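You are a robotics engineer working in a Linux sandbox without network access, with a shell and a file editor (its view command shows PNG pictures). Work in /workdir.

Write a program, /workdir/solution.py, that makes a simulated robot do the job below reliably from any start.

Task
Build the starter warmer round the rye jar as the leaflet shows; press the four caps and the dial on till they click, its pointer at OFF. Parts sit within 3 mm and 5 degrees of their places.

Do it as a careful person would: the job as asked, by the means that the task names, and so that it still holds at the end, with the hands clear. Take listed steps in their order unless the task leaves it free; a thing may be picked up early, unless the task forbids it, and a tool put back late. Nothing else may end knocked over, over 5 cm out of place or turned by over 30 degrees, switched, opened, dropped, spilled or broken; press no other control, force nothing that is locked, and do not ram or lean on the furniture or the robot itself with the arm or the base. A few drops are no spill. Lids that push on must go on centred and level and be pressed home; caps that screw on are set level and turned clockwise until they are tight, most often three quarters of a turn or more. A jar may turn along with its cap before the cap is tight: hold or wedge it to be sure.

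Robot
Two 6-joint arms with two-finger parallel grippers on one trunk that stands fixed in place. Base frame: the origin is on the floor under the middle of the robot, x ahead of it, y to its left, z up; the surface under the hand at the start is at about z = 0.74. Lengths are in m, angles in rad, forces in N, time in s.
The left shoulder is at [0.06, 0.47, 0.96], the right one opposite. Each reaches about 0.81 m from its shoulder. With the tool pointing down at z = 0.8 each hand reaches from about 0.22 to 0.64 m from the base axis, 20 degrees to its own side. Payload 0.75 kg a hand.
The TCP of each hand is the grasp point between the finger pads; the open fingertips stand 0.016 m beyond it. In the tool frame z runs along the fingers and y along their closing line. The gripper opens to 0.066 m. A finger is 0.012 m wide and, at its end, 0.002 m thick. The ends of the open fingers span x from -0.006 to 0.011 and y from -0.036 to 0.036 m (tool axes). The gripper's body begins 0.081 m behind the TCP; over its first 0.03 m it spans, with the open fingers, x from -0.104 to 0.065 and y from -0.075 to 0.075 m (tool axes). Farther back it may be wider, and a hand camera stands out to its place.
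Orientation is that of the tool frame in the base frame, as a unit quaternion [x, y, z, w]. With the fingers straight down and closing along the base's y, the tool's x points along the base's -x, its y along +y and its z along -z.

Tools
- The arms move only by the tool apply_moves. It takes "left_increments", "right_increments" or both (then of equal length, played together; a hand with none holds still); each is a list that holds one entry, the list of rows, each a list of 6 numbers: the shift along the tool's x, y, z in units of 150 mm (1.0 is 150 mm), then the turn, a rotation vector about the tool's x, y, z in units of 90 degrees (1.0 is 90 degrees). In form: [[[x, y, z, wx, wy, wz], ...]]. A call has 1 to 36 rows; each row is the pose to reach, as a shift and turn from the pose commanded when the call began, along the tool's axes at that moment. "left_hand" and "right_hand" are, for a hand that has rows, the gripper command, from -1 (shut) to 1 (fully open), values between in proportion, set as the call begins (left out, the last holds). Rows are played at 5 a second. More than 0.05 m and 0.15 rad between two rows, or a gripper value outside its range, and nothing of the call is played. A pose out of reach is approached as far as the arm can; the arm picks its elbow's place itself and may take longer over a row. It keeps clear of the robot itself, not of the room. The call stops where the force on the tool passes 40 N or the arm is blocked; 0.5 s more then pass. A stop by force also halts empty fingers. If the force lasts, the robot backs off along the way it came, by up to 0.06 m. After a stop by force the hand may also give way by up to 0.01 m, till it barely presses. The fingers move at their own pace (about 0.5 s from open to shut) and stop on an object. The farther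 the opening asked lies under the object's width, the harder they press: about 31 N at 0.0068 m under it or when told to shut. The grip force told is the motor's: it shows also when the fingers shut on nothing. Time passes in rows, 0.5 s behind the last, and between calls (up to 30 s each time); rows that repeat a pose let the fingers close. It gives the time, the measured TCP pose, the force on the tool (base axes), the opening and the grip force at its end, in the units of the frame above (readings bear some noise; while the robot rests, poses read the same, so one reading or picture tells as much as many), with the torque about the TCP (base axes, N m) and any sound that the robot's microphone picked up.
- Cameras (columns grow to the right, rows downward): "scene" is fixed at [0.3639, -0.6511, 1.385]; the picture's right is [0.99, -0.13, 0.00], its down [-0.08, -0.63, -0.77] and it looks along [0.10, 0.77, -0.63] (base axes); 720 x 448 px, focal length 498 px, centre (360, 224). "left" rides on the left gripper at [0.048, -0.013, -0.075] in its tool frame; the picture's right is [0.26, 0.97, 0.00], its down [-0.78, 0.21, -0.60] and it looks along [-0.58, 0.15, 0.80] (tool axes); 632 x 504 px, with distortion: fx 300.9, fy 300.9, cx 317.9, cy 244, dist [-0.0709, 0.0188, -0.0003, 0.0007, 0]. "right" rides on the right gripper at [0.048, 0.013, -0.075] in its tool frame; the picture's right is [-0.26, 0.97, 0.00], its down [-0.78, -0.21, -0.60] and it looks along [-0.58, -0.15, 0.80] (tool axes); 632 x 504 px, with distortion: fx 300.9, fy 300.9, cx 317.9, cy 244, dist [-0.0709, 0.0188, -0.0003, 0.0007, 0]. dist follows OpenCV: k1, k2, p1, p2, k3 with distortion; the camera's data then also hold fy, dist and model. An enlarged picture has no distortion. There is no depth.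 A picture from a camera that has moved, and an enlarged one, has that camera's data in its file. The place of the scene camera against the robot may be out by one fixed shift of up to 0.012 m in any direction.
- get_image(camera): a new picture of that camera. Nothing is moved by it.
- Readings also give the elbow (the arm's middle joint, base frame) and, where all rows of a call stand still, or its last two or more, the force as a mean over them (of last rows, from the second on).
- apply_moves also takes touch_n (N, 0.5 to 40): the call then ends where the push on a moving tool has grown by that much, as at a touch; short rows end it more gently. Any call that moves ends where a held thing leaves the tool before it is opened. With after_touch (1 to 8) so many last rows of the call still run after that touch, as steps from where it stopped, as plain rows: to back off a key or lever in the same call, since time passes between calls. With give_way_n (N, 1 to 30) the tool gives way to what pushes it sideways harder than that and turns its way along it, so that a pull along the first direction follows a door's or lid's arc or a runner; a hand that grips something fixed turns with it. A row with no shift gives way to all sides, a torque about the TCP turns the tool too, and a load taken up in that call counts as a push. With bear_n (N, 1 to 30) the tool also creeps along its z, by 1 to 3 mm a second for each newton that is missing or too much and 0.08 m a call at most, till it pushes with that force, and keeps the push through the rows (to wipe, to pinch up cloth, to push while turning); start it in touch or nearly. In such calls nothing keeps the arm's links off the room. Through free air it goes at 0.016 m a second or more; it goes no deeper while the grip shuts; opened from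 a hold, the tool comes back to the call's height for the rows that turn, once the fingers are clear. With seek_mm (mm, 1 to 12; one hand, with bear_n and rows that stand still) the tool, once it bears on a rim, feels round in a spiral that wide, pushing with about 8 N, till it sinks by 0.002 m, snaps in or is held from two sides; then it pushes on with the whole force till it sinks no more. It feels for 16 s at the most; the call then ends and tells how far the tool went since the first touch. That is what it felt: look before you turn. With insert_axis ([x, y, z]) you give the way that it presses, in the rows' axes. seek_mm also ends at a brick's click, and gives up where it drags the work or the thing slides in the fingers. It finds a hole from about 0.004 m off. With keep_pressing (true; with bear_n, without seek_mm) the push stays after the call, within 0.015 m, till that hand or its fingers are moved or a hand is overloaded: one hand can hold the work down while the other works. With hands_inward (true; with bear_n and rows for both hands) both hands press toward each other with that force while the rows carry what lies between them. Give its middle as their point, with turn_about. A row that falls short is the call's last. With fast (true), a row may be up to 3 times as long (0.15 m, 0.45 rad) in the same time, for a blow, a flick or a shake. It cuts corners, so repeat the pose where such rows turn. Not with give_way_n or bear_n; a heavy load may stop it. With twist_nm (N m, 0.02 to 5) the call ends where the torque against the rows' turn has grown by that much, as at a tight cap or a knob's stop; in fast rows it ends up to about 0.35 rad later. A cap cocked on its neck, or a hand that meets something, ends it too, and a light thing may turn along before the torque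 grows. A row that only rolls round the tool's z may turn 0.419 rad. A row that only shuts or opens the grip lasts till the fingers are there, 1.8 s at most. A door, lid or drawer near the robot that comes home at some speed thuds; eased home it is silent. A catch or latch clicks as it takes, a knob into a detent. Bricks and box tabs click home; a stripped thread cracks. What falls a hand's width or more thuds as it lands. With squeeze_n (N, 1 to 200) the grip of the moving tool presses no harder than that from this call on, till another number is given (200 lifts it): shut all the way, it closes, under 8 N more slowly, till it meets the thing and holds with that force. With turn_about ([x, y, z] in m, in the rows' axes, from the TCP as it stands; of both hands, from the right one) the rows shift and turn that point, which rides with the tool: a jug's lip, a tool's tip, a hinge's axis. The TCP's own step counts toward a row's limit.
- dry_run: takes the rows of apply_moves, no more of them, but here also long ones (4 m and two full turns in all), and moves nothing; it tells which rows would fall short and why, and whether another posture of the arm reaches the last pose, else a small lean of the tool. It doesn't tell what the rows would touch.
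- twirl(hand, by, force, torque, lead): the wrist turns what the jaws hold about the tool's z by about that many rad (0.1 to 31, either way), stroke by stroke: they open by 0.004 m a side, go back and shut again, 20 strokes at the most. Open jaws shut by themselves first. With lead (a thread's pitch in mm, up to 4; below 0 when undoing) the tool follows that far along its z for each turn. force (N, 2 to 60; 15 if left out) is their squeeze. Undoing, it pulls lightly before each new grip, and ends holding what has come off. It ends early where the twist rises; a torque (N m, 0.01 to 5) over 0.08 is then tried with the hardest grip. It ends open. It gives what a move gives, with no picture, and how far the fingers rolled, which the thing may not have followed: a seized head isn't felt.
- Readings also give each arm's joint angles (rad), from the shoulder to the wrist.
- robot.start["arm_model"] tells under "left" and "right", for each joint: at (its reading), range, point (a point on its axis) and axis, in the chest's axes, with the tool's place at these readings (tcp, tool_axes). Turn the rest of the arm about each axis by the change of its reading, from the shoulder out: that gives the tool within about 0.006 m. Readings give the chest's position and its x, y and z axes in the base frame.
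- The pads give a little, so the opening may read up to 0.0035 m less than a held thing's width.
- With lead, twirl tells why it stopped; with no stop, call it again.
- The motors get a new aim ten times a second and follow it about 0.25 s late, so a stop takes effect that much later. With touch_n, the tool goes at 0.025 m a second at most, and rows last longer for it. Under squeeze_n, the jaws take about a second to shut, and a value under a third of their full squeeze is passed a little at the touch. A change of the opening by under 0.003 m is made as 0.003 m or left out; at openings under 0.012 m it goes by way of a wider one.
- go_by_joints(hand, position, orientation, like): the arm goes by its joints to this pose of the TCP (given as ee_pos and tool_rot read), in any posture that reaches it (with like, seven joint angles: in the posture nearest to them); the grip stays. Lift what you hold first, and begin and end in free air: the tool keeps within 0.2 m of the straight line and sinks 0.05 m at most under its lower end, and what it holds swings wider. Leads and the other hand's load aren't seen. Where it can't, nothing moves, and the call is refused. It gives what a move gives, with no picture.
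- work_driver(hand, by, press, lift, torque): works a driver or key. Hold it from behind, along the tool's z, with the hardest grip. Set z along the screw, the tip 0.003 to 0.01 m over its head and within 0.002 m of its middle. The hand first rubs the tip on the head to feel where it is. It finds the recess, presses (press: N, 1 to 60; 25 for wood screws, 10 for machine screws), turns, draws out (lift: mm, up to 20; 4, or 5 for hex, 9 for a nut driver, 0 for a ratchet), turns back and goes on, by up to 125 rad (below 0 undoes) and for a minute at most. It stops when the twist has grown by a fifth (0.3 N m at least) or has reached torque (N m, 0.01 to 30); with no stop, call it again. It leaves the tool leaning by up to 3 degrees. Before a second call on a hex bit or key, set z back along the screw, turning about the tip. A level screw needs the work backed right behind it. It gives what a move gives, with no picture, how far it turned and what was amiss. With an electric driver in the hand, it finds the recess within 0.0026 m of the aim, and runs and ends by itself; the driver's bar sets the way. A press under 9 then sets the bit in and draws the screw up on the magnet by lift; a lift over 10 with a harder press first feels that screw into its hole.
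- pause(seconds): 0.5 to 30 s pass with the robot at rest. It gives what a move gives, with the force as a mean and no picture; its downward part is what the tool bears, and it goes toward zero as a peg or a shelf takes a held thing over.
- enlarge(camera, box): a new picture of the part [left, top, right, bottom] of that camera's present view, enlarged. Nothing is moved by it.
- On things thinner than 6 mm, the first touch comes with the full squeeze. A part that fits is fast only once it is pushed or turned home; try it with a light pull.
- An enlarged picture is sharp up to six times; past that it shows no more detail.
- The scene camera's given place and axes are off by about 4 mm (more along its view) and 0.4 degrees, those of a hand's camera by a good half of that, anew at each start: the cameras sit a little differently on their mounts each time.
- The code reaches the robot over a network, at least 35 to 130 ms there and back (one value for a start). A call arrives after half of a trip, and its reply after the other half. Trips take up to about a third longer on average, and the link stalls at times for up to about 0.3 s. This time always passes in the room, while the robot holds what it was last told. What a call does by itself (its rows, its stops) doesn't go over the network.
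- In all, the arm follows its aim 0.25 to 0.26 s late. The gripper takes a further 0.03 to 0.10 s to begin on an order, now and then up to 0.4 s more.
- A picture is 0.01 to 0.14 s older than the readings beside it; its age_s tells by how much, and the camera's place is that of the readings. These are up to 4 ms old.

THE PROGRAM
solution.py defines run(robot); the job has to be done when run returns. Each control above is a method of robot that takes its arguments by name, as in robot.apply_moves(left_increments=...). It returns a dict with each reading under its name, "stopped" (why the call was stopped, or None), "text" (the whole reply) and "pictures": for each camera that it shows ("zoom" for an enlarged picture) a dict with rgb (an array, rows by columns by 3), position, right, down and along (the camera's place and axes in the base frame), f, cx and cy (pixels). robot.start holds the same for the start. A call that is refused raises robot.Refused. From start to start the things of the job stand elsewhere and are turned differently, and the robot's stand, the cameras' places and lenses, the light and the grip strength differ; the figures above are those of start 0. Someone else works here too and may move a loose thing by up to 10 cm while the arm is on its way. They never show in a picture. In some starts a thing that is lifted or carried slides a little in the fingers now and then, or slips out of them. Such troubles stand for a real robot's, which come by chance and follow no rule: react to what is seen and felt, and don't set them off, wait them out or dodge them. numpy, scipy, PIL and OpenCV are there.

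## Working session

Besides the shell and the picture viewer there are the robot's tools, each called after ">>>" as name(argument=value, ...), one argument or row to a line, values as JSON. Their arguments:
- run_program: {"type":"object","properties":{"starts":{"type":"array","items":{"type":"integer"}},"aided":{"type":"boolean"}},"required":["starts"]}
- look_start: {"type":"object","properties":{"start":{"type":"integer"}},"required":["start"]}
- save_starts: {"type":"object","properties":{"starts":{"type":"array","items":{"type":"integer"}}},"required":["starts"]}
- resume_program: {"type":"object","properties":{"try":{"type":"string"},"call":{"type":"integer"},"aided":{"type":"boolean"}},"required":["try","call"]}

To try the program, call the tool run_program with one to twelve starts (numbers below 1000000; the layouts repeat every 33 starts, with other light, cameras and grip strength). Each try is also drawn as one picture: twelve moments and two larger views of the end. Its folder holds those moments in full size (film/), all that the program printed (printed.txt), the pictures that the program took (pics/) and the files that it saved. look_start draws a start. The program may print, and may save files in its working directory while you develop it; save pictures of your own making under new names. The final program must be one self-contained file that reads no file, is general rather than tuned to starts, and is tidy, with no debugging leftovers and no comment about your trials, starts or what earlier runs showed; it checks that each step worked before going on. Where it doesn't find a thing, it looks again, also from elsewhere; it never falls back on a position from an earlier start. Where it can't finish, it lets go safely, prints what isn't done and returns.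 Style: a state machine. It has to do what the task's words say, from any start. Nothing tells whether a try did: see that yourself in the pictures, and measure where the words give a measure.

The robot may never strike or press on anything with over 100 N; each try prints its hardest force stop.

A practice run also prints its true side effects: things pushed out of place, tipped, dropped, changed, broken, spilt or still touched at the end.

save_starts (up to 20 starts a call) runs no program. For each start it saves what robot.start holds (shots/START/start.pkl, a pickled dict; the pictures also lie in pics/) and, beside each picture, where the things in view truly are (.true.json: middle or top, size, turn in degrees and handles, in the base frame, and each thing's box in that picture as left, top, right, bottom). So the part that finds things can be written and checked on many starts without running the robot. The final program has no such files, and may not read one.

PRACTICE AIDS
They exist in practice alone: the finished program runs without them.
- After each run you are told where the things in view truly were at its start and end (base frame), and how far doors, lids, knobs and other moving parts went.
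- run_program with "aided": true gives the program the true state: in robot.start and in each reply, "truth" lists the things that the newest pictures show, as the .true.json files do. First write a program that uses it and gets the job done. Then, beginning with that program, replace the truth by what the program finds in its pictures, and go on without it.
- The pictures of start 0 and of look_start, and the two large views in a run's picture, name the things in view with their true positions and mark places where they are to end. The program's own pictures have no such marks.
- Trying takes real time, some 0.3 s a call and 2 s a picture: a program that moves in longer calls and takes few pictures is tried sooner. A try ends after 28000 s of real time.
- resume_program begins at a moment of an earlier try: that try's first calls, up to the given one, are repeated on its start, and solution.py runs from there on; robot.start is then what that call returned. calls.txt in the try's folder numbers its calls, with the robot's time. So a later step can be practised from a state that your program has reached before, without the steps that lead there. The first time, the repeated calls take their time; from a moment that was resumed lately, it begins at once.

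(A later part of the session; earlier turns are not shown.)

```bash
cd /workdir && cat src/a_head.py src/b_arm.py
```

```text
"""Builds the starter warmer round the rye jar, in the leaflet's order.

Lengths are in metres and angles in radians. A pose is a 4 x 4 matrix in the robot's base frame.
"""
import itertools
import re
from dataclasses import dataclass
from functools import lru_cache

import cv2
import numpy as np
from scipy.optimize import least_squares
from scipy.spatial import ConvexHull
from scipy.spatial.transform import Rotation

cv2.setNumThreads(1)

MM = 0.001
DEG = np.pi / 180
UP = np.array([0.0, 0.0, 1.0])
TABLE = 0.74


class Setback(Exception):
    """A step did not work; the state machine decides whether to try it again."""


class Lost(Setback):
    """A thing is not where it was taken to be."""

    def __init__(self, thing, how):
        super().__init__(f"the {thing.name} {how}")
        self.thing = thing


# ---------------------------------------------------------------- poses

def rot(vector):
    return cv2.Rodrigues(np.asarray(vector, float))[0]


def rotvec(matrix):
    return Rotation.from_matrix(matrix).as_rotvec()


def pose(turn=np.eye(3), place=(0, 0, 0)):
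    result = np.eye(4)
    result[:3, :3], result[:3, 3] = turn, place
    return result


def flat(x=0.0, y=0.0, z=0.0, yaw=0.0):
    return pose(rot([0, 0, yaw]), (x, y, z))


def inverse(frame):
    return pose(frame[:3, :3].T, -frame[:3, :3].T @ frame[:3, 3])


def twist(six):
    return pose(rot(six[3:]), six[:3])


def untwist(frame):
    return np.r_[frame[:3, 3], rotvec(frame[:3, :3])]


def carry(frame, points):
    return np.asarray(points) @ frame[:3, :3].T + frame[:3, 3]


def raised(frame, height):
    return flat(z=height) @ frame


def yaw_of(frame):
    return np.arctan2(frame[1, 0] - frame[0, 1], frame[0, 0] + frame[1, 1])


def level(frame, z=None):
    """A pose without its lean, at its own height or another."""
    return flat(*frame[:2, 3], frame[2, 3] if z is None else z, yaw_of(frame))


def lean_of(frame):
    return np.arccos(np.clip(frame[2, 2], -1, 1))


def wrap(angle, period=2 * np.pi):
    return (angle + period / 2) % period - period / 2


def unit(vectors):
    return vectors / (np.linalg.norm(vectors, axis=-1, keepdims=True) + 1e-12)


def apart(a, b):
    """Distance between two poses, seen from above."""
    return np.linalg.norm(a[:2, 3] - b[:2, 3])


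def pointing_down(place, yaw, tilt=0.0):
    """Tool pose whose camera faces along yaw; tilt swings the fingers that way too."""
    return pose(rot([0, 0, yaw]) @ np.diag([-1.0, 1.0, -1.0]) @ rot([0, -tilt, 0]), place)


# ---------------------------------------------------------------- solids

class Solid:
    """A convex body that can stand in the way of the hand or of a line of sight."""

    def __init__(self, corners):
        self.corners = np.asarray(corners, float)
        self.planes = np.unique(ConvexHull(self.corners).equations.round(7), axis=0)

    def at(self, frame):
        moved = object.__new__(Solid)
        normals = self.planes[:, :3] @ frame[:3, :3].T
        moved.corners = carry(frame, self.corners)
        moved.planes = np.c_[normals, self.planes[:, 3] - normals @ frame[:3, 3]]
        return moved

    def gap(self, points):
        """How far each point lies outside, at the least."""
        return (points @ self.planes[:, :3].T + self.planes[:, 3]).max(-1)

    def skin(self, spacing=0.008):
        """Points over its surface."""
        triangles = self.corners[ConvexHull(self.corners).simplices]
        count = int(np.linalg.norm(np.ptp(self.corners, axis=0)) / spacing) + 1
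        shares = np.array([(a, b, count - a - b) for a in range(count + 1) for b in range(count + 1 - a)]) / count
        points = (shares @ triangles).reshape(-1, 3)
        return np.vstack([self.corners, points[np.unique((points / spacing).round(), axis=0, return_index=True)[1]]])

    def hides(self, eye, points, margin):
        normals, start = self.planes[:, :3], self.planes[:, :3] @ eye + self.planes[:, 3] - margin
        rate = (points - eye) @ normals.T
        cross = -start / np.where(abs(rate) < 1e-12, 1e-12, rate)
        enter = np.where(rate < 0, cross, 0).max(-1)
        leave = np.where(rate >= 0, cross, 1).min(-1)
        return np.maximum(enter, 0) < np.minimum(leave, 1)


class Shape:
    """A convex body as a camera sees it against its background."""

    def __init__(self, corners):
        hull = ConvexHull(corners)
        pairs = np.array([(face, other, *np.delete(hull.simplices[face], k)) for face, others in enumerate(hull.neighbors)
                          for k, other in enumerate(others) if other > face])
        self.planes, self.ends, self.middle = hull.equations[pairs[:, :2]], corners[pairs[:, 2:]], corners.mean(0)

    def silhouette(self, eye, spacing=0.002, graze=0.0):
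        """Rows of point and tangent along the rim, with the body on the left, less the faces that the eye grazes."""
        facing = self.planes @ np.r_[eye, 1] > graze
        ends = self.ends[facing[:, 0] != facing[:, 1]]
        backward = (np.cross(ends[:, 1] - ends[:, 0], self.middle - ends[:, 0]) * (eye - ends[:, 0])).sum(1) < 0
        ends[backward] = ends[backward, ::-1]
        return np.vstack([np.zeros((0, 6))] + [segment(a, b, max(1, round(np.linalg.norm(b - a) / spacing))) for a, b in ends])


def block(x0, x1, y0, y1, z0, z1):
    return Solid([(x, y, z) for x in (x0, x1) for y in (y0, y1) for z in (z0, z1)])


def slab(half_x, half_y, z0, z1):
    return block(-half_x, half_x, -half_y, half_y, z0, z1)


def lathe(*profile, facets=48):
    """The corners of a round body, from pairs of radius and height."""
    return np.vstack([arc(radius, z, facets)[:, :3] for radius, z in profile])


def drum(radius, z0, z1):
    return Solid(lathe((radius, z0), (radius, z1), facets=16))


def segment(start, end, count):
    """Rows of point and tangent along a line."""
    start, end = np.array(start, float), np.array(end, float)
    shares = (np.arange(count)[:, None] + 0.5) / count
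    return np.c_[start + shares * (end - start), np.tile(unit(end - start), (count, 1))]


def rectangle(x0, x1, y0, y1, z, trim, spacing):
    """Rows along the sides of a level rectangle without its corners, anticlockwise from above."""
    sides = (((x0 + trim, y0), (x1 - trim, y0)), ((x1, y0 + trim), (x1, y1 - trim)),
             ((x1 - trim, y1), (x0 + trim, y1)), ((x0, y1 - trim), (x0, y0 + trim)))
    return np.vstack([segment((*a, z), (*b, z), max(2, round(np.hypot(*np.subtract(a, b)) / spacing)))
                      for a, b in sides])


def square(half, z, trim, spacing, x=0.0, y=0.0):
    return rectangle(x - half, x + half, y - half, y + half, z, trim, spacing)


def arc(radius, z, count=48, x=0.0, y=0.0):
    """Rows round a level circle, anticlockwise from above."""
    turns = 2 * np.pi * (np.arange(count) + 0.5) / count
    cos, sin = np.cos(turns), np.sin(turns)
    return np.c_[x + radius * cos, y + radius * sin, np.full(count, z), -sin, cos, np.zeros(count)]


# ---------------------------------------------------------------- arms

UPPER_ARM = np.array([0.05955, 0.0, 0.3])
FOREARM = 0.3
HAND = 0.1998
FINGERTIP = 0.016
WIDEST = 0.066
LOWEST_JOINTS = np.array([-2.9, -1.6, 0.45, -2.6, 0.3, -2.9])
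HIGHEST_JOINTS = np.array([2.9, 1.19, 2.9, 2.6, 2.1, 2.9])
ROW_SHIFT, ROW_TURN, MOST_ROWS = 0.045, 0.14, 36
STIFFNESS = np.array([43, 265, 227, 78, 37, 10])  # of the joints, in N m per radian
FRICTION = 2.5  # the upward force, in newtons, that a hand reads as it sinks freely
TOUCH = 5.0  # the rise in force, in newtons, that tells of a touch
ERRORS = np.array([0.012] * 3 + [0.05] * 3 + [0.002] * 3 + [0.004] * 3 + [0.003, 0.003, 0.0015, 0.005, 0.005])
PAD = np.array([(x, 0, z) for z in np.linspace(-0.016, FINGERTIP, 33) for x in np.linspace(-0.006, 0.007, 14)])


def finger(sign, opening):
    """One finger in the tool frame, as rings of (z, x from, x to, thickness)."""
    rings = ((FINGERTIP, -0.006, 0.007, 0.002), (-0.016, -0.009, 0.016, 0.012), (-0.052, -0.013, 0.03, 0.02),
             (-0.081, -0.016, 0.03, 0.024))
    return np.array([(x, sign * (opening / 2 + y), z) for z, x0, x1, thick in rings for x in (x0, x1)
                     for y in (0, thick)])


@lru_cache(maxsize=None)
def hand_balls(opening):
    """The fingers, the gripper's body, its camera and the wrist as balls (x, y, z, radius) in the tool frame."""
    fingers = []
    for sign in (-1, 1):
        rings = finger(sign, opening).reshape(-1, 4, 3)
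        rings = np.concatenate([rings, (rings[:, :2] + rings[:, 2:]) / 2], 1)
        fingers += [near + share * (far - near) for near, far in zip(rings, rings[1:]) for share in np.arange(5) / 5]
    body = [(x, y, -0.089) for x in np.linspace(-0.04, 0.04, 7) for y in np.linspace(-0.069, 0.069, 11)]
    bracket = [(x, y, -0.095) for x in np.linspace(-0.098, -0.055, 4) for y in np.linspace(-0.026, 0.026, 5)]
    camera = [(x, y, z) for x, z in ((0.042, -0.074), (0.059, -0.084), (0.059, -0.1), (0.059, -0.116))
              for y in np.linspace(-0.026, 0.026, 5)]
    wrist = [(x, y, z) for z in np.linspace(-0.125, -0.225, 6) for x in (-0.025, 0.025) for y in (-0.025, 0.025)]
    return np.vstack([balls(np.vstack(fingers), 0), balls(body + bracket + camera, 0.011), balls(wrist, 0.025)])


def balls(centres, radius):
    return np.c_[centres, np.full(len(centres), radius)]


class Arm:
    """One arm: its kinematics with the encoder errors taken out, and moves that allow for its friction."""

    def __init__(self, robot, name):
        self.robot, self.name = robot, name
        self.side = side = 1 if name == "left" else -1
        self.shoulder = np.array([0.06, 0.47 * side, 0.96])
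        self.axes = np.array([[0, 0, -side], [0, 1, 0], [0, 1, 0], [0, 0, -side], [0, 1, 0], [0, 0, -side]], float)
        self.links = np.array([self.shoulder, (0, 0, 0), UPPER_ARM, (0, 0, FOREARM), (0, 0, 0), (0, 0, 0)])
        lens = [[0.2561 * side, 0.9666, 0], [-0.7757, 0.2055 * side, -0.5966], [-0.5768, 0.1528 * side, 0.8025]]
        self.drawn_mount = pose(rot(rotvec(np.transpose(lens))), (0.0478, -0.0128 * side, -0.0747))
        self.correct(np.zeros(len(ERRORS)))
        # A joint starts to move once its aim leads its reading by more than this band.
        self.band = np.array([[-1.8, -28, -4, 3 * side - 1.5, -8, -2.5], [1.8, 6, 10, 3 * side + 1.5, 0, 2.5]]) / 1000
        self.load, self.hold = None, None  # what it holds, and the tool's pose in that thing's frame
        self.clicked = False  # whether the last sound was of something snapping home
        self.wood = WOOD  # how this arm's camera shows the table
        self.read(robot.start)
        self.aim = self.joints  # what the joints were last told

    def correct(self, errors):
        """Takes on estimates of the encoder offsets and of how the camera and the shoulder are seated."""
        self.errors, self.offsets = errors, errors[:6]
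        self.mount = self.drawn_mount @ twist(errors[6:12])
        self.root = flat(*self.shoulder) @ twist(np.r_[errors[12:], 0]) @ flat(*-self.shoulder)

    def chain(self, joints):
        frame, frames = np.eye(4), []
        for axis, link, angle in zip(self.axes, self.links, joints):
            frame = frame @ pose(rot(axis * angle), link)
            frames.append(frame)
        return np.array(frames), frame @ flat(z=HAND)

    def forward(self, joints):
        return self.chain(joints)[1]

    def jacobian(self, joints):
        frames, tool = self.chain(joints)
        axes = np.einsum("nij,nj->ni", frames[:, :3, :3], self.axes)
        return np.r_[np.cross(axes, tool[:3, 3] - frames[:, :3, 3]).T, axes.T]

    def solve(self, tool):
        """The joint readings that put the tool truly at this pose, or None where it is out of reach."""
        tool = inverse(self.root) @ tool
        wrist = tool[:3, 3] - HAND * tool[:3, 2] - self.shoulder
        upper, crook = np.linalg.norm(UPPER_ARM), np.arctan2(UPPER_ARM[0], UPPER_ARM[2])
        cosine = (wrist @ wrist - upper ** 2 - FOREARM ** 2) / (2 * upper * FOREARM)
        if abs(cosine) > 1:
            return None
        bend, bearing = np.arccos(cosine), np.arctan2(wrist[1], wrist[0])
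        lift = np.arctan2(np.hypot(*wrist[:2]), wrist[2]) - np.arctan2(FOREARM * np.sin(bend), upper + FOREARM * cosine)
        rest = (rot([0, 0, bearing]) @ rot([0, lift + bend, 0])).T @ tool[:3, :3]
        joints = np.array([-self.side * bearing, lift - crook, bend + crook,
                           -self.side * np.arctan2(rest[1, 2], rest[0, 2]), np.arccos(np.clip(rest[2, 2], -1, 1)),
                           -self.side * np.arctan2(rest[2, 1], -rest[2, 0])]) - self.offsets
        return joints if (joints > LOWEST_JOINTS).all() and (joints < HIGHEST_JOINTS).all() else None

    def drawn_in(self, tool, most=0.3):
        """Joint readings for the nearest pose toward the shoulder that is within reach, or None."""
        inward = unit(self.shoulder[:2] - tool[:2, 3])
        for distance in np.arange(0, most, 0.004):
            joints = self.solve(flat(*inward * distance) @ tool)
            if joints is not None:
                return joints

    def bulk(self, joints, hand):
        """Where the hand's balls, and those of the forearm, lie at these readings."""
        frames, tool = self.chain(joints + self.offsets)
        forearm = np.linspace(frames[2, :3, 3], frames[3, :3, 3], 12)
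        return np.vstack([balls(carry(self.root @ tool, hand[:, :3]), hand[:, 3]), balls(carry(self.root, forearm), 0.04)])

    def read(self, reply):
        """Takes in a reply. The joint angles are coarse, so the finer tool pose corrects them."""
        coarse = np.delete(reply[self.name + "_joint angles"], 2)
        tool, slope = self.forward(coarse), self.jacobian(coarse)
        turn = Rotation.from_quat(reply[self.name + "_tool_rot"]).as_matrix()
        miss = np.r_[reply[self.name + "_ee_pos"] - tool[:3, 3], rotvec(turn @ tool[:3, :3].T)]
        noise = np.diag([0.1] * 3 + [0.7] * 3) ** 2 / 0.6 ** 2
        self.joints = coarse + slope.T @ np.linalg.solve(slope @ slope.T + noise, miss)
        self.opening = reply[self.name + "_opening"]
        self.force = np.array(reply[self.name + "_wrist_force"])

    def tool_at(self, joints):
        return self.root @ self.forward(joints + self.offsets)

    @property
    def tool(self):
        return self.tool_at(self.joints)

    def bearing(self, place):
        return np.arctan2(place[1] - self.shoulder[1], place[0] - self.shoulder[0])

    def play(self, aims, opening=None, touching=False, **options):
        """Plays rows given as joint aims. In free air, the joints that slid tell where the aim truly lies."""
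        start, before = self.aim, self.joints
        origin = inverse(self.forward(start))
        units = np.array([0.15] * 3 + [np.pi / 2] * 3)
        options[self.name + "_increments"] = [[(untwist(origin @ self.forward(aim)) / units).tolist() for aim in aims]]
        if opening is not None:
            options[self.name + "_hand"] = float(np.clip(2 * opening / WIDEST - 1, -1, 1))
        reply = self.robot.apply_moves(**options)
        self.read(reply)
        for sound in re.findall(r"\b(snap|click|pop)", " ".join(re.findall("heard.*", reply["text"]))):
            self.clicked = sound != "pop"
        self.aim = self.joints if reply["stopped"] else aims[-1]
        if "out of reach" in reply["text"]:
            self.aim = self.joints + np.clip(self.aim - self.joints, *self.band)
        if not touching:
            lead = self.aim - self.joints
            last_leg = np.sign(aims[-1] - ([start] + list(aims))[-min(len(aims) + 1, 6)])
            slid = ((self.joints - before) * last_leg > 0.01) & (not reply["stopped"])
            self.aim = self.aim + 0.6 * (np.where(slid, self.edge(last_leg), np.clip(lead, *self.band)) - lead)
        return reply

    def edge(self, way):
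        """The leads at which the joints are about to move, each one way (1), the other (-1) or not at all (0)."""
        return self.band.mean(0) + way * (self.band[1] - self.band[0]) / 2

    def aims_along(self, path):
        """Joint aims that make the readings follow a path, with each joint's dead band taken up."""
        aims, previous, lead = [], self.joints, np.clip(self.aim - self.joints, *self.band)
        for joints in path:
            share = np.clip((joints - previous) / 0.001, -1, 1)
            share = np.where(abs(share) < 0.3, 0, share)
            lead = lead + abs(share) * (self.edge(np.sign(share)) - lead)
            aims.append(joints + lead)
            previous = joints
        return aims

    def drive(self, aims, rest=0, **options):
        """Plays joint aims, cut into rows and calls of lawful size; a stop ends it and is left to the caller."""
        rows, previous = [], self.aim
        for aim in aims:
            steps = np.array([self.jacobian(joints) @ (aim - previous) for joints in np.linspace(previous, aim, 4)])
            count = int((np.linalg.norm(steps.reshape(-1, 2, 3), axis=2) / [ROW_SHIFT, ROW_TURN]).max()) + 1
            rows += [previous + (aim - previous) * (k + 1) / count for k in range(count)]
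            previous = aim
        rows += rows[-1:] * rest
        for first in range(0, len(rows), MOST_ROWS):
            reply = self.play(rows[first:first + MOST_ROWS], **options)
            if reply["stopped"]:
                break
        return reply

    def line(self, start, goal, stride=0.035):
        """Joint readings along a straight line between two tool poses, or None where it leaves the reach."""
        shift, turn = goal[:3, 3] - start[:3, 3], rotvec(goal[:3, :3] @ start[:3, :3].T)
        count = int(max(np.linalg.norm(shift) / stride, np.linalg.norm(turn) / 0.12)) + 1
        path = [self.solve(pose(rot(turn * k / count) @ start[:3, :3], start[:3, 3] + shift * k / count))
                for k in range(1, count + 1)]
        if any(joints is None for joints in path) or (abs(np.diff(path, axis=0)) > 1).any():
            return None
        return path

    def shift(self, goal, stride=0.035, **options):
        """Takes the tool along a straight line."""
        path = self.line(self.tool, goal, stride)
        if path is None or abs(path[0] - self.joints).max() > 1:
            raise Setback(f"the {self.name} arm cannot reach {goal[:3, 3].round(3)}")
        self.pursue(path, **options)

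    def pursue(self, path, **options):
        """Goes along a path of joint readings on which nothing should stop it."""
        stopped = self.drive(self.aims_along(path), **options)["stopped"]
        if stopped:
            raise Setback(f"the {self.name} arm was stopped: {stopped}")

    def glide(self, goal, point, gate=0.0, step=0.002):
        """Eases a point of the tool down to its goal, steering it sideways; it lingers at the gate's height till in line.

        Returns how far it ends over the goal: it stops higher where it bears on something.
        """
        lead = np.clip(self.aim - self.joints, *self.band)
        unloaded, behind, waits = max(self.force[2], FRICTION), 0.0, 0
        miss = carry(self.tool, point) - carry(goal, point)
        while miss[2] > 0.0005 and behind < 0.009 and self.force[2] < unloaded + TOUCH:
            inside = miss[2] < gate - 0.006
            down = min(step * (1 + (inside and miss[2] > 0.01)), miss[2] + 0.0005)
            if 0 < miss[2] - gate < 2 * step and np.hypot(*miss[:2]) > 0.0007 and waits < 6:
                down, waits = 0.0003, waits + 1
            here, lower = self.solve(raised(goal, miss[2])), self.solve(raised(goal, miss[2] - down))
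            if here is None or lower is None:
                raise Setback(f"the {self.name} arm cannot reach {goal[:3, 3].round(3)}")
            slope = self.jacobian(self.joints + self.offsets)
            slope = slope[:3] + np.cross(slope[3:].T, self.tool[:3, :3] @ point).T
            move = lower - here
            move[[0, 4]] -= (0.05 if inside else 0.5) * np.linalg.solve(slope[:2, [0, 4]], np.clip(miss[:2], -0.004, 0.004))
            way = np.sign(move) * (abs(move) > 0.0004)
            taken_up = np.where(way * (self.edge(0.6 * way) - lead) > 0, self.edge(0.6 * way) - lead, 0)
            lead = lead + taken_up
            stopped = self.drive([self.aim + taken_up + move], touching=True)["stopped"]
            before, miss = miss, carry(self.tool, point) - carry(goal, point)
            behind = np.inf if stopped else max(0.0, 0.8 * behind + down - (before[2] - miss[2]))
            self.robot.note("glide", miss * 1e3, self.force)
        return miss[2]

    def bear(self, *forces):
        """Presses straight down with each of some forces in turn, till something clicks."""
        anchor, levers = self.joints, -self.jacobian(self.joints + self.offsets)[2]
        for force in forces:
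            aim = anchor + self.edge(np.clip(force * levers, -1, 1)) + force * levers / STIFFNESS
            stopped = self.drive(np.linspace(self.aim, aim, 4)[1:], touching=True)["stopped"]
            self.robot.note("bear", force, self.force, (self.tool[:3, 3] - self.tool_at(anchor)[:3, 3]) * 1e3)
            if stopped or self.clicked:
                break

    def seek(self):
        """Bears down lightly and feels round till the held part sinks into its place, or is held from two sides."""
        self.play([self.aim], touching=True, bear_n=8, seek_mm=4, insert_axis=(-self.tool[2, :3]).tolist())
        self.grip(None)

    def grip(self, opening):
        """Opens or shuts the fingers, or leaves them, while the joints rest in the middle of their dead bands."""
        self.drive([self.joints + self.edge(0)], rest=3, opening=opening, touching=True)

    def has_hold(self):
        """Whether its load is still between the fingers."""
        return self.opening > max(self.load.width - 0.006, 0.0007)

    def looking(self, eye, target, yaw):
        """Tool pose that shows the target above the fingers, from a camera at eye that faces along yaw."""
        sight = self.mount[:3, :3] @ unit(np.array([0.0, -0.42, 1.0]))
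        level, wanted = pointing_down((0, 0, 0), yaw)[:3, :3], unit(np.subtract(target, eye))
        axis = np.cross(level @ sight, wanted)
        turn = rot(unit(axis) * np.arctan2(np.linalg.norm(axis), wanted @ level @ sight)) @ level
        return pose(turn, eye - turn @ self.mount[:3, 3])
```

```bash
cd /workdir && cat src/c_view.py
```

```text
# ---------------------------------------------------------------- pictures

WOOD = np.array([180.0, 151.0, 114.0])
# Ranges of the logarithms of red to green, of green, and of blue to green, all against the table's wood.
COLOURS = {"wood": ((-0.07, 0.08), (-0.5, 0.5), (-0.11, 0.11)),
           "white": ((-0.28, -0.07), (0.15, 2), (0.14, 0.42)),
           "steel": ((-0.28, -0.08), (-0.3, 0.5), (0.16, 0.42)),
           "black": ((-0.3, 0.1), (-4, -0.33), (0.05, 0.5)),
           "teal": ((-4, -0.3), (-4, 0.35), (0.02, 0.45)),
           "gold": ((-0.16, 0.22), (-0.9, 1), (-4, -0.28)),
           "orange": ((0.2, 4), (-1.2, 0.5), (-4, 0.05))}
# How far from an outline its edges are sought, pass by pass.
COARSE = np.array([8, 5, 3, 2, 1.2, 1]) * MM
FINE = np.array([3, 2, 1.2, 1, 1]) * MM


class View:
    """A picture with the pose of its camera. Its features are per-pixel measures of colour."""

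    def __init__(self, picture, arm=None):
        self.rgb = np.asarray(picture["rgb"])
        self.size = np.array(self.rgb.shape[1::-1])
        self.focal, self.centre = picture["f"], np.array([picture["cx"], picture["cy"]])
        self.distortion = picture.get("dist")
        axes = np.stack([picture["right"], picture["down"], picture["along"]], 1)
        self.told = pose(rot(rotvec(axes)), picture["position"])
        self.arm, self.features = arm, {}
        if arm:
            self.joints, self.opening = arm.joints, arm.opening
        self.place()

    def place(self):
        """Sets the camera's pose by what is now known of its arm."""
        self.frame, self.fingers = self.told, []
        if self.arm:
            self.tool = self.arm.tool_at(self.joints)
            self.frame = self.tool @ self.arm.mount
            self.fingers = [Solid(finger(sign, self.opening)).at(self.tool) for sign in (-1, 1)]
        self.eye = self.frame[:3, 3]

    def pixels(self, points):
        seen = (points - self.eye) @ self.frame[:3, :3]
        depth = np.maximum(seen[..., 2], 1e-3)
        x, y = seen[..., 0] / depth, seen[..., 1] / depth
        if self.distortion is not None:
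            k1, k2, p1, p2, k3 = self.distortion
            r2 = np.minimum(x * x + y * y, 4)
            gain = 1 + r2 * (k1 + r2 * (k2 + r2 * k3))
            x, y = x * gain + 2 * p1 * x * y + p2 * (r2 + 2 * x * x), y * gain + p1 * (r2 + 2 * y * y) + 2 * p2 * x * y
        return np.stack([x, y], -1) * self.focal + self.centre

    def shows(self, points, screens=(), margin=0.002):
        """Which points lie in the picture and behind neither a finger nor one of the screens."""
        pixels = self.pixels(points)
        shown = ((pixels > 3) & (pixels < self.size - 4)).all(-1)
        for solid in self.fingers:
            shown &= ~solid.hides(self.eye, points, margin)
        for solid in screens:
            shown &= ~solid.hides(self.eye, points, 0.001)
        return shown

    def shade(self, solids, margin):
        """The part of the picture that some solids cover, widened by so many pixels."""
        image = np.zeros(self.rgb.shape[:2], "u1")
        for solid in solids:
            ahead = solid.corners[(solid.corners - self.eye) @ self.frame[:3, 2] > 0.02]
            if len(ahead):
                cv2.fillConvexPoly(image, cv2.convexHull(self.pixels(ahead).astype("i4")), 1)
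        return cv2.dilate(image, np.ones((2 * margin + 1, 2 * margin + 1), "u1"))

    def feature(self, name):
        if name not in self.features:
            if len(self.features) > 2:
                self.features.clear()
            wood = self.arm.wood if self.arm else WOOD
            self.features[name] = colour_feature(self.rgb * (WOOD / wood).astype("f4"), name)
        return self.features[name]

    def mask(self, colour):
        """Where the picture shows one of the colours, from 0 to 1."""
        logs = np.log(cv2.GaussianBlur(self.rgb.astype("f4"), (0, 0), 0.8) + 3) - np.log(self.arm.wood + 3).astype("f4")
        logs[..., ::2] -= logs[..., 1:2]
        low, high = np.array(COLOURS[colour], "f4").T
        return np.clip(np.minimum(logs - low, high - logs).min(-1) / 0.04 + 0.5, 0, 1)


def colour_feature(rgb, name):
    red, green, blue = cv2.split(rgb)
    if name == "teal":
        return 150 * np.log((green + 25) / (red + 25))
    if name == "gold":
        return 150 * np.log((green + 25) / (blue + 25))
    if name == "glass":
        return 100 * np.log(cv2.merge([(blue + 25) ** 2 / (red + 25) ** 2, green + 25]))
    return {"red": red, "blue": blue}[name]


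def sample(image, pixels):
    pixels = np.clip(pixels, -1e4, 1e4).astype("f4")
    return cv2.remap(image, pixels[..., 0], pixels[..., 1], cv2.INTER_LINEAR, borderMode=cv2.BORDER_REPLICATE)


def nearest_edges(image, pixels, normals, sign, reach):
    """Offset along each normal to the best edge of a sign within its reach, and that edge's strength."""
    steps = np.arange(-np.ceil(reach.max()) - 2, np.ceil(reach.max()) + 2.01, 0.5)
    across = pixels[:, None] + steps[None, :, None] * normals[:, None]
    along = (normals[:, ::-1] * [-1, 1])[:, None]
    profile = sum(sample(image, across + k * along) for k in (-1.5, -0.5, 0.5, 1.5)) / 4
    slope = (profile[:, 4:] - profile[:, :-4] + profile[:, 3:-1] - profile[:, 1:-3]) / 3
    slope = slope * sign if sign else np.linalg.norm(slope, axis=-1)
    inner, steps = slope[:, 1:-1], steps[3:-3]
    share = steps / reach[:, None]
    merit = np.where((inner >= slope[:, :-2]) & (inner > slope[:, 2:]) & (abs(share) < 1.2), inner, 0) * np.exp(-0.5 * share ** 2)
    best, rows = merit.argmax(1), np.arange(len(pixels))
    before, peak, after = (slope[rows, best + k] for k in range(3))
    finer = np.clip(0.5 * (before - after) / np.minimum(before - 2 * peak + after, -1e-6), -1, 1)
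    return steps[best] + 0.5 * finer, np.where(merit.max(1) > 0, peak, 0)


def halfway(rgb, pixels, normals):
    """Offset along each normal to where the colour has changed by half; ratios of colours put an edge off that."""
    steps = np.linspace(-2.5, 2.5, 11)
    across = pixels[:, None] + steps[None, :, None] * normals[:, None]
    along = (normals[:, ::-1] * [-1, 1])[:, None]
    profile = sum(sample(rgb, across + k * along).astype(float) for k in (-1.5, -0.5, 0.5, 1.5))
    change = profile[:, -1:] - profile[:, :1]
    share = np.clip(((profile - profile[:, :1]) * change).sum(-1) / ((change ** 2).sum(-1) + 1), 0, 1)
    return 2.75 - 0.5 * share.sum(1)


# An outline is a list of (feature, sign, rows of point and tangent). With sign 1 the feature is
# higher on the tangent's left as the camera sees it, with -1 lower; with 0 it just differs.

def joined(*pieces):
    """One outline from triples of an outline, the pose at which it stands and the solids that may hide it."""
    def outline(eye):
        for piece, frame, screens in pieces:
            for name, sign, rows in piece(carry(inverse(frame), eye)):
                rows = np.c_[carry(frame, rows[:, :3]), rows[:, 3:] @ frame[:3, :3].T]
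                for solid in screens:
                    rows = rows[~solid.hides(eye, rows[:, :3], 0.001)]
                yield name, sign, rows
    return outline


@dataclass
class Fit:
    frame: np.ndarray
    support: float  # the share of the outline in view that was found in the pictures
    count: int  # how many outline points were found
    sought: int  # and how many were in view
    information: np.ndarray


def measure(view, outline, frame, reach, screens):
    """Looks for an outline's edges near where a pose puts them.

    Returns rows of the point, the edge's pixel, its normal, its strength and the reach in pixels.
    """
    found = [np.zeros((0, 9))]
    for name, sign, rows in outline(carry(inverse(frame), view.eye)):
        rows = rows[view.shows(carry(frame, rows[:, :3]), screens)]
        if len(rows):
            points = carry(frame, rows[:, :3])
            pixels = view.pixels(points)
            reaches = np.clip(reach * view.focal / np.linalg.norm(points - view.eye, axis=1), 1.5, 40)
            tangents = unit(view.pixels(points + 1e-4 * rows[:, 3:] @ frame[:3, :3].T) - pixels)
            normals = tangents[:, ::-1] * [1, -1]
            offsets, strengths = nearest_edges(view.feature(name), pixels, normals, sign, reaches)
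            pixels = pixels + offsets[:, None] * normals
            if name in ("teal", "gold"):
                pixels = pixels + halfway(view.rgb, pixels, normals)[:, None] * normals
            found.append(np.c_[rows[:, :3], pixels, normals, strengths, reaches])
    return np.vstack(found)


def fit(views, outline, guess, spread, reaches, screens=(), prior=None):
    """Moves a pose till its outline lies on the pictures' edges.

    spread is how far the pose may lie from the prior (by default the guess), along and about its own
    axes; reaches are the search distances of the passes, in metres.
    """
    frame, prior = guess, guess if prior is None else prior
    stiffness = np.diag(1 / np.square(spread))
    for reach in reaches:
        marks = [(view, measure(view, outline, frame, reach, screens)) for view in views]
        for _ in range(4):
            information, pull, count, total = np.zeros((6, 6)), np.zeros(6), 0, 0
            for view, rows in marks:
                total += len(rows)
                rows = rows[rows[:, 7] > 1.5]
                points, normals, pixels = carry(frame, rows[:, :3]), rows[:, 5:7], rows[:, 8]
                here = view.pixels(points)
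                miss = ((here - rows[:, 3:5]) * normals).sum(1)
                slope = np.stack([((view.pixels(points + 1e-5 * axis) - here) * normals).sum(1) / 1e-5
                                  for axis in frame[:3, :3].T], 1)
                slope = np.c_[slope, np.cross(rows[:, :3], slope)]
                weight = 1 / (1 + (miss / (0.3 * pixels)) ** 2) ** 2 / (0.7 + 0.15 * pixels) ** 2
                information += slope.T @ (slope * weight[:, None])
                pull += slope.T @ (weight * miss)
                count += int(((abs(miss) < 0.4 * pixels) & (rows[:, 7] > 5)).sum())
            pull += stiffness @ untwist(inverse(prior) @ frame)
            frame = frame @ twist(-np.linalg.solve(information + stiffness, pull))
    return Fit(frame, count / max(total, 1), count, total, information)


def search(view, outline, guess, spread, reaches, shifts, screens=()):
    """Fits an outline from a guess, and then from shifted starts till nearly all of it is found."""
    first = best = fit([view], outline, guess, spread, reaches, screens)
    for shift in sorted(shifts, key=np.linalg.norm)[1:]:
        if best.support > 0.9:
            break
        found = fit([view], outline, flat(*shift) @ guess, spread, FINE, screens, prior=guess)
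        if found.count > max(best.count, 1.1 * first.count + 2):
            best = found
    return best


class Grid:
    """A level patch of the room, as a picture from above: columns along x, rows along y."""

    def __init__(self, x0, x1, y0, y1, cell):
        self.xs, self.ys, self.cell = np.arange(x0, x1, cell), np.arange(y0, y1, cell), cell

    def points(self, z):
        x, y = np.meshgrid(self.xs, self.ys)
        return np.stack([x, y, np.full_like(x, z)], -1)

    def seen(self, view, image, z):
        """What a view's image shows at each cell at height z, and where it shows anything."""
        points = self.points(z)
        shown = view.shows(points[::3, ::3], margin=0.004).repeat(3, 0).repeat(3, 1)
        return sample(image, view.pixels(points)), shown[:len(self.ys), :len(self.xs)]

    def cells(self, points):
        return np.round((points[..., :2] - (self.xs[0], self.ys[0])) / self.cell).astype(int)

    def covered(self, solid):
        """The cells that lie under a solid."""
        mask = np.zeros((len(self.ys), len(self.xs)), "u1")
        return cv2.fillConvexPoly(mask, cv2.convexHull(self.cells(solid.corners).astype("i4")), 1) > 0

    def stencil(self, half, yaw=0.0):
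        """The x and y of a square of cells, in axes turned by yaw."""
        steps = np.arange(-int(half / self.cell), int(half / self.cell) + 1) * self.cell
        x, y = np.meshgrid(steps, steps)
        return x * np.cos(yaw) + y * np.sin(yaw), y * np.cos(yaw) - x * np.sin(yaw)

    def peaks(self, score, count, distance):
        """The highest cells of a score, each at least so far from the others, as (score, row, column)."""
        score, found = score.copy(), []
        for _ in range(count):
            row, column = np.unravel_index(score.argmax(), score.shape)
            found.append((score[row, column], row, column))
            cv2.circle(score, (int(column), int(row)), int(distance / self.cell), -1e9, -1)
        return found


def spread_over(image, stencil):
    return cv2.filter2D(image.astype("f4"), -1, stencil.astype("f4"), borderType=cv2.BORDER_CONSTANT)


def likeness(image, shown, pattern, area):
    """Normalised correlation of a pattern over its area with the shown part of an image."""
    shown = shown.astype("f4")
    image = (image - image.mean()) / (image.std() + 1e-6) * shown
    cells = spread_over(shown, area) + 1e-3
    sum_image, sum_pattern = spread_over(image, area), spread_over(shown, pattern * area)
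    both = spread_over(image, pattern * area) - sum_image * sum_pattern / cells
    own = spread_over(image * image, area) - sum_image ** 2 / cells
    other = spread_over(shown, pattern ** 2 * area) - sum_pattern ** 2 / cells
    return np.where(cells > 0.6 * area.sum(), both / np.sqrt(np.maximum(own * other, 1)), 0)
```

```bash
cd /workdir && cat src/d_parts.py
```

```text
# ---------------------------------------------------------------- the things on the table

BASE_TOP = 0.772
RACK_TOP = 0.766
RACK_FLOOR = 0.746
CORNERS = 0.05 * np.array([(1, 1), (-1, 1), (-1, -1), (1, -1)])
QUARTER = np.pi / 2


class Thing:
    """Something on the table. Its frame lies in the middle of its foot, unless its kind says otherwise."""
    period = 0.0  # the turn after which it looks the same; 0 for a round thing
    floor = TABLE  # the height of its frame where it waits
    levels = (0.0,)  # the heights in its frame at which its pattern is seen
    least = 0.75  # the likeness to its pattern that a find must have
    grips = ((0.0, 0.0, np.arange(0, 360, 15) * DEG),)  # where it may be held, and which ways the hand may face
    lowest = 0.0025  # how far down the fingertips go on it
    spare = 0.016  # how much wider than its width the fingers open
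    tilts = (-40, 45)  # how far, in degrees, the hand that holds it may tilt
    lift = 0.012  # how far it goes straight up from where it waits
    clicks = False  # whether it has to be pressed on till it clicks
    racked = False  # whether it waits upright in a rack
    flush = False  # whether its edges lie flush with the fingers that hold it
    leans = (0.004, 0.004)  # how far it may lean where it waits, about its x and y
    play = (0.003, 0.0015, 0.003, 0.015, 0.03, 0.03)  # how far it may shift and turn between the fingers, in the tool's axes
    drifts = (0.0,)  # the sideways shifts between the fingers at which it is sought

    def __init__(self, frame):
        self.frame = self.home = frame
        self.riders = []  # the things that stand in it or on it

    def move(self, frame):
        """Notes a new pose, for its riders too."""
        for rider in self.riders:
            rider.frame = frame @ inverse(self.frame) @ rider.frame
        self.frame = frame

    def bodies(self):
        return [solid.at(self.frame) for solid in self.solids]

    @classmethod
    def opening(cls):
        return min(cls.width + cls.spare, WIDEST)

    @classmethod
    @lru_cache(maxsize=None)
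    def skin(cls):
        return np.vstack([solid.skin() for solid in cls.solids])

    @classmethod
    def pinch(cls, hold):
        """The middle of where the finger pads meet it, in the tool frame."""
        return PAD[carry(hold, PAD)[:, 2] < cls.height].mean(0)

    @classmethod
    @lru_cache(maxsize=None)
    def holds(cls, degrees):
        """The poses, in its own frame, at which a hand with this tilt can hold it with the gripper's body clear."""
        tilt, body, holds = degrees * DEG, hand_balls(WIDEST)[hand_balls(WIDEST)[:, 3] > 0], []
        for x, y, facings in cls.grips:
            for facing in facings:
                hold = pointing_down((0, 0, 0), facing, tilt)
                hold[2, 3] = cls.lowest - carry(hold, PAD)[:, 2].min()
                hold[:2, 3] = (x, y) - carry(hold, cls.pinch(hold))[:2]
                if all((solid.gap(carry(hold, body[:, :3])) > body[:, 3]).all() for solid in cls.solids):
                    holds.append(hold)
        return holds

    @classmethod
    def yaws(cls):
        return np.arange(0, cls.period, 5 * DEG) if cls.period else np.zeros(1)

    @classmethod
    def mosaic(cls, views, grid):
        """How much of the thing's colour the views show at each cell, and which cells they show."""
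        total, count = 0, 0
        for view in views:
            mask = view.mask(cls.colour)
            images, shown = zip(*[grid.seen(view, mask, cls.floor + level) for level in cls.levels])
            total, count = total + np.min(images, 0) * np.all(shown, 0), count + np.all(shown, 0)
        return total / np.maximum(count, 1), count > 0

    @classmethod
    def pattern(cls, x, y):
        """How it looks from above, and the area that this pattern covers."""
        return 1.0 * (np.hypot(x, y) < cls.radius), 1.0 * (np.hypot(x, y) < cls.radius + 0.01)

    @classmethod
    def turned(cls, frame, views):
        """Settles the turn of a find whose pattern does not tell it."""
        return frame


class Leaflet(Thing):
    """Its frame lies in the middle of its front edge."""
    name, colour, radius, period = "leaflet", "wood", 0.21, 2 * np.pi
    least = 0.5
    solids = [Solid([(x, y, z) for x, z in ((0, 0), (0.15, 0.28), (0.3, 0)) for y in (-0.215, 0.215)])]

    @classmethod
    def yaws(cls):
        return np.arange(-30, 31, 2) * DEG

    @classmethod
    def pattern(cls, x, y):
        return 1.0 - (x > 0) * (abs(y) < 0.203), 1.0 * (abs(x - 0.01) < 0.03) * (abs(y) < 0.23)

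    @staticmethod
    def outline(eye):
        return [("blue", 1, segment((0, 0.19, 0), (0, -0.19, 0), 60))]


class Base(Thing):
    """Its frame lies in the middle of the ring, on the top face, with the dial's panel toward -y."""
    name, radius, period, floor = "base", 0.145, 2 * np.pi, BASE_TOP
    solids = [block(-0.068, 0.068, -0.125, 0.068, TABLE - BASE_TOP, 0)]
    least = 0.4
    # It is held by the outer wall of a socket.
    grips = ([(0.063 * np.sign(x), y, (QUARTER, -QUARTER)) for x, y in CORNERS]
             + [(x, 0.063, (0, np.pi)) for x in (-0.05, 0.05)])
    width, spare, lowest, height, tilts = 0.01, 0.011, -0.006, 0.0, (-20, 35)

    @classmethod
    def mosaic(cls, views, grid):
        return brightest(views, grid, "blue", cls.floor)

    @classmethod
    def pattern(cls, x, y):
        socket = (abs(abs(x) - 0.05) < 0.0095) & (abs(abs(y) - 0.05) < 0.0095)
        panel = (abs(x) < 0.062) & (abs(y + 0.093) < 0.027)
        beyond = np.maximum(abs(x) - 0.068, abs(y + 0.0285) - 0.0965)
        return (beyond < 0) * (1 - 0.9 * socket - 0.25 * panel), 1.0 * (beyond < 0.015)

    @staticmethod
    def outline(eye):
        return [("blue", 1, rectangle(-0.068, 0.068, -0.125, 0.068, 0, 0.01, 0.005)),
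                ("blue", -1, rectangle(-0.0618, 0.0618, -0.12, -0.0663, 0, 0.003, 0.006)),
                ("blue", -1, np.vstack([square(0.0095, 0, 0.002, 0.004, x, y) for x, y in CORNERS]))]


class PaneRack(Thing):
    name, radius, period, levels = "pane rack", 0.106, np.pi, (RACK_TOP - TABLE,)
    least = 0.4
    solids = [slab(0.055, 0.09, 0, RACK_TOP - TABLE)]
    slots, easy_reach = 0.045 * (np.arange(4) - 1.5), 0.578

    @classmethod
    def mosaic(cls, views, grid):
        return brightest(views, grid, "red", RACK_TOP, most=1.35 * WOOD[0])

    @classmethod
    def pattern(cls, x, y):
        slot = (abs(x) < 0.046) & (abs(y[..., None] - cls.slots).min(-1) < 0.004)
        beyond = np.maximum(abs(x) - 0.055, abs(y) - 0.09)
        return (beyond < 0) * (1 - 1.2 * slot), 1.0 * (beyond < 0.008)

    @classmethod
    def outline(cls, eye):
        z = RACK_TOP - TABLE
        return [("red", 1, rectangle(-0.0545, 0.0545, -0.0895, 0.0895, z, 0.004, 0.005)),
                ("red", -1, np.vstack([rectangle(-0.047, 0.047, y - 0.003, y + 0.003, z, 0.001, 0.008) for y in cls.slots]))]


class PostRack(Thing):
    """It is known by the posts that stand in it."""
    name, colour, radius, period, least = "post rack", "teal", 0.085, np.pi, 0.4
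    levels = (0.035, 0.055, 0.075, 0.095, 0.115)
    solids = [slab(0.024, 0.1, 0, RACK_TOP - TABLE)]
    slots, easy_reach = 0.05 * (np.arange(4) - 1.5), 0.6

    @classmethod
    def yaws(cls):
        return np.arange(0, 180, 2) * DEG

    @classmethod
    def pattern(cls, x, y):
        post = (abs(x) < 0.009) & (abs(y[..., None] - cls.slots).min(-1) < 0.009)
        return 1.0 * post, 1.0 * (abs(x) < 0.022) * (abs(y) < 0.1)

    @classmethod
    def outline(cls, eye):
        return joined(*[(Post.outline, flat(0, y, RACK_FLOOR - TABLE), ()) for y in cls.slots])(eye)


class Dial(Thing):
    """Its pointer lies along x."""
    name, colour, radius, height = "dial", "orange", 0.013, 0.017
    levels = (0.004, 0.016)
    least, width, lowest, clicks = 0.6, 0.026, 0.004, True
    solids = [drum(radius, 0, height)]
    shape = Shape(lathe((radius, 0), (radius, 0.0152), (radius - MM, 0.0162)))
    pointer = Shape(block(0.002, 0.0125, -0.00095, 0.00095, 0.0162, height).corners)

    @classmethod
    def outline(cls, eye):
        pointer = cls.pointer.silhouette(eye, 0.0007)
        return [("teal", -1, cls.shape.silhouette(eye)), ("red", -1, pointer[abs(pointer[:, 3]) > 0.5])]

    @classmethod
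    def turned(cls, frame, views):
        rings = carry(frame, [arc(radius, cls.height, 90)[:, :3] for radius in (0.005, 0.007, 0.009, 0.0105)])
        light = sum(np.where(view.shows(rings), sample(view.feature("red"), view.pixels(rings)), 255) for view in views)
        return frame @ flat(yaw=(light.sum(0).argmin() + 0.5) * 4 * DEG)


class Plate(Thing):
    name, colour, radius, height = "heat plate", "steel", 0.029, 0.012
    levels = (height,)
    least, width, lowest = 0.8, 0.058, 0.004
    solids = [drum(radius, 0, height)]

    @classmethod
    def outline(cls, eye):
        return [("blue", 1, arc(0.02755, cls.height, 72))]


class Jar(Thing):
    name, colour, radius, height = "jar", "gold", 0.027, 0.076
    levels = (0.065, 0.074)
    least, width, lowest, tilts = 0.6, 0.054, 0.054, (-20, 60)
    solids = [drum(radius, 0, height)]
    shape = Shape(lathe((0.0265, 0.063), (0.0265, 0.074), (0.0255, 0.075)))

    @classmethod
    def outline(cls, eye):
        return [("gold", 1, cls.shape.silhouette(eye, 0.004))]


class Post(Thing):
    name, colour, radius, period, floor = "post", "teal", 0.009, QUARTER, RACK_FLOOR
    shoulder, height, racked = 0.118, 0.134, True
    levels = (0.03, 0.05, 0.07, 0.09, 0.11)
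    solids = [slab(0.008, 0.008, 0, shoulder), drum(0.003, shoulder, height)]
    grips = ((0.0, 0.0, np.arange(4) * QUARTER),)
    least, width, spare, lowest, tilts, lift = 0.4, 0.016, 0.012, 0.075, (-25, 10), 0.028
    flush, leans = True, (0.02, 0.02)
    shape = Shape(solids[0].corners)

    @classmethod
    def yaws(cls):
        return np.zeros(1)

    @classmethod
    def outline(cls, eye):
        """The long edges of the faces that show their colour, the foot, and the far ends of the prongs."""
        rows = cls.shape.silhouette(eye, 0.0008, graze=0.012)
        upright, top = abs(rows[:, 5]) > 0.5, rows[:, 2] > cls.shoulder - MM
        prong = (abs(rows[:, :2]).min(1) > 0.0042) & (abs(rows[:, :2]).min(1) < 0.0075)
        far = rows[:, :2] @ unit(eye[:2]) < -0.005
        return [("teal", 1, np.vstack([rows[upright][::4], rows[~upright & ~top], rows[~upright & top & prong & far]]))]


class Pane(Thing):
    """Its face lies along x and z."""
    name, radius, period, floor, height, racked = "pane", 0.0455, np.pi, RACK_FLOOR, 0.096, True
    solids = [slab(0.0455, 0.0015, 0, height)]
    grips = ((0.0, 0.0, (0, np.pi)),)
    width, spare, lowest, tilts, lift = 0.003, 0.011, 0.062, (-25, 15), 0.028
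    leans, play, drifts = (0.03, 0.004), (0.004, 0.0005, 0.004, 0.01, 0.05, 0.01), np.arange(-6, 7, 3) * MM

    @classmethod
    def outline(cls, eye):
        """The strip of its top edge with the nearer bevel, and the faint rim of its face."""
        end, top, face, bevel = cls.radius, cls.height, 0.0015, 0.0023
        bend = end - bevel
        lines = [((x, -face, z), (x, face, z), 5) for x, z in ((-bend, top), (bend, top), (end, top - bevel))]
        for y in (-face, face):
            lines += [((-bend, y, top), (0.015, y, top), 12), ((0.015, y, top), (bend, y, top), 12),
                      ((bend, y, top), (end, y, top - bevel), 3)]
        y = face if abs(eye[0]) < end else -face
        lines += [((end, y, top - 0.005), (end, y, 0.06), 14), ((end, y, 0.06), (end, y, 0.003), 12),
                  ((bend, face, 0), (-bend, face, 0), 14)]
        mirror = np.r_[np.copysign(1, eye[:2]), 1]
        return [("glass", 0, np.vstack([segment(a * mirror, b * mirror, count) for a, b, count in lines]))]


class Frame(Thing):
    name, colour, radius, height, period = "top frame", "white", 0.087, 0.008, QUARTER
    levels = (height,)
    solids = [block(0.038, 0.061, -0.061, 0.061, 0, 0.008).at(flat(yaw=k * QUARTER)) for k in range(4)]
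    grips = [(0.0495 * np.cos(a), 0.0495 * np.sin(a), (a + QUARTER, a - QUARTER)) for a in np.arange(4) * QUARTER]
    width, lowest, tilts = 0.023, 0.0015, (-20, 35)

    @classmethod
    def pattern(cls, x, y):
        out = np.maximum(abs(x), abs(y))
        return 1.0 * (out > 0.038) * (out < 0.061), 1.0 * (out < 0.07)

    @classmethod
    def outline(cls, eye):
        return [("blue", 1, square(0.0606, cls.height, 0.008, 0.004)),
                ("blue", -1, np.vstack([square(0.0384, cls.height, 0.003, 0.004)]
                                       + [arc(0.0038, cls.height, 10, x, y) for x, y in CORNERS]))]


class Cap(Thing):
    name, colour, radius, height = "cap", "black", 0.009, 0.013
    levels = (0.002, 0.011)
    width, lowest, clicks = 0.018, 0.0035, True
    solids = [drum(radius, 0, height)]
    shape = Shape(lathe((radius, 0), (radius, height - 1.2 * MM), (radius - 1.2 * MM, height)))

    @classmethod
    def outline(cls, eye):
        return [("red", -1, cls.shape.silhouette(eye))]


class Lid(Thing):
    name, colour, radius, height, period = "lid", "teal", 0.057, 0.03, QUARTER
    levels = (0.009,)
    width, lowest = 0.02, 0.014
    solids = [slab(0.043, 0.043, 0, 0.01), drum(0.01, 0.01, height)]
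    shape = Shape(np.vstack([lathe((0.0118, 0.0058), (0.0118, 0.008), (0.011, 0.009), facets=32) + (x, y, 0)
                             for x, y in 0.62 * CORNERS]))

    @classmethod
    def pattern(cls, x, y):
        beyond = np.hypot(np.maximum(abs(x) - 0.031, 0), np.maximum(abs(y) - 0.031, 0)) - 0.012
        return 1.0 * (beyond < 0), 1.0 * (beyond < 0.012)

    @classmethod
    def outline(cls, eye):
        return [("teal", 1, cls.shape.silhouette(eye, 0.003))]


def brightest(views, grid, feature, z, most=np.inf):
    """The brightest that any of the views shows at each cell, and which cells they show."""
    images, shown = zip(*[grid.seen(view, cv2.GaussianBlur(view.feature(feature), (0, 0), view.focal / 400), z)
                          for view in views])
    return np.minimum(np.max(np.multiply(images, shown), 0), most), np.any(shown, 0)


def candidates(kind, views, area, count, others=()):
    """The places in an area (x from, to, y from, to) that look most like a kind of thing, off the other solids."""
    grid = Grid(*area, np.clip(kind.radius / 40, 0.0015, 0.004))
    image, shown = kind.mosaic(views, grid)
    yaws = kind.yaws()
    scores = np.array([likeness(image, shown, *kind.pattern(*grid.stencil(kind.radius + 0.025, yaw))) for yaw in yaws])
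    best = scores.max(0)
    for solid in others:
        best[grid.covered(solid)] = 0
    return [(score, flat(grid.xs[column], grid.ys[row], kind.floor, yaws[scores[:, row, column].argmax()]))
            for score, row, column in grid.peaks(best, count, kind.radius * 1.5) if score > kind.least]
```

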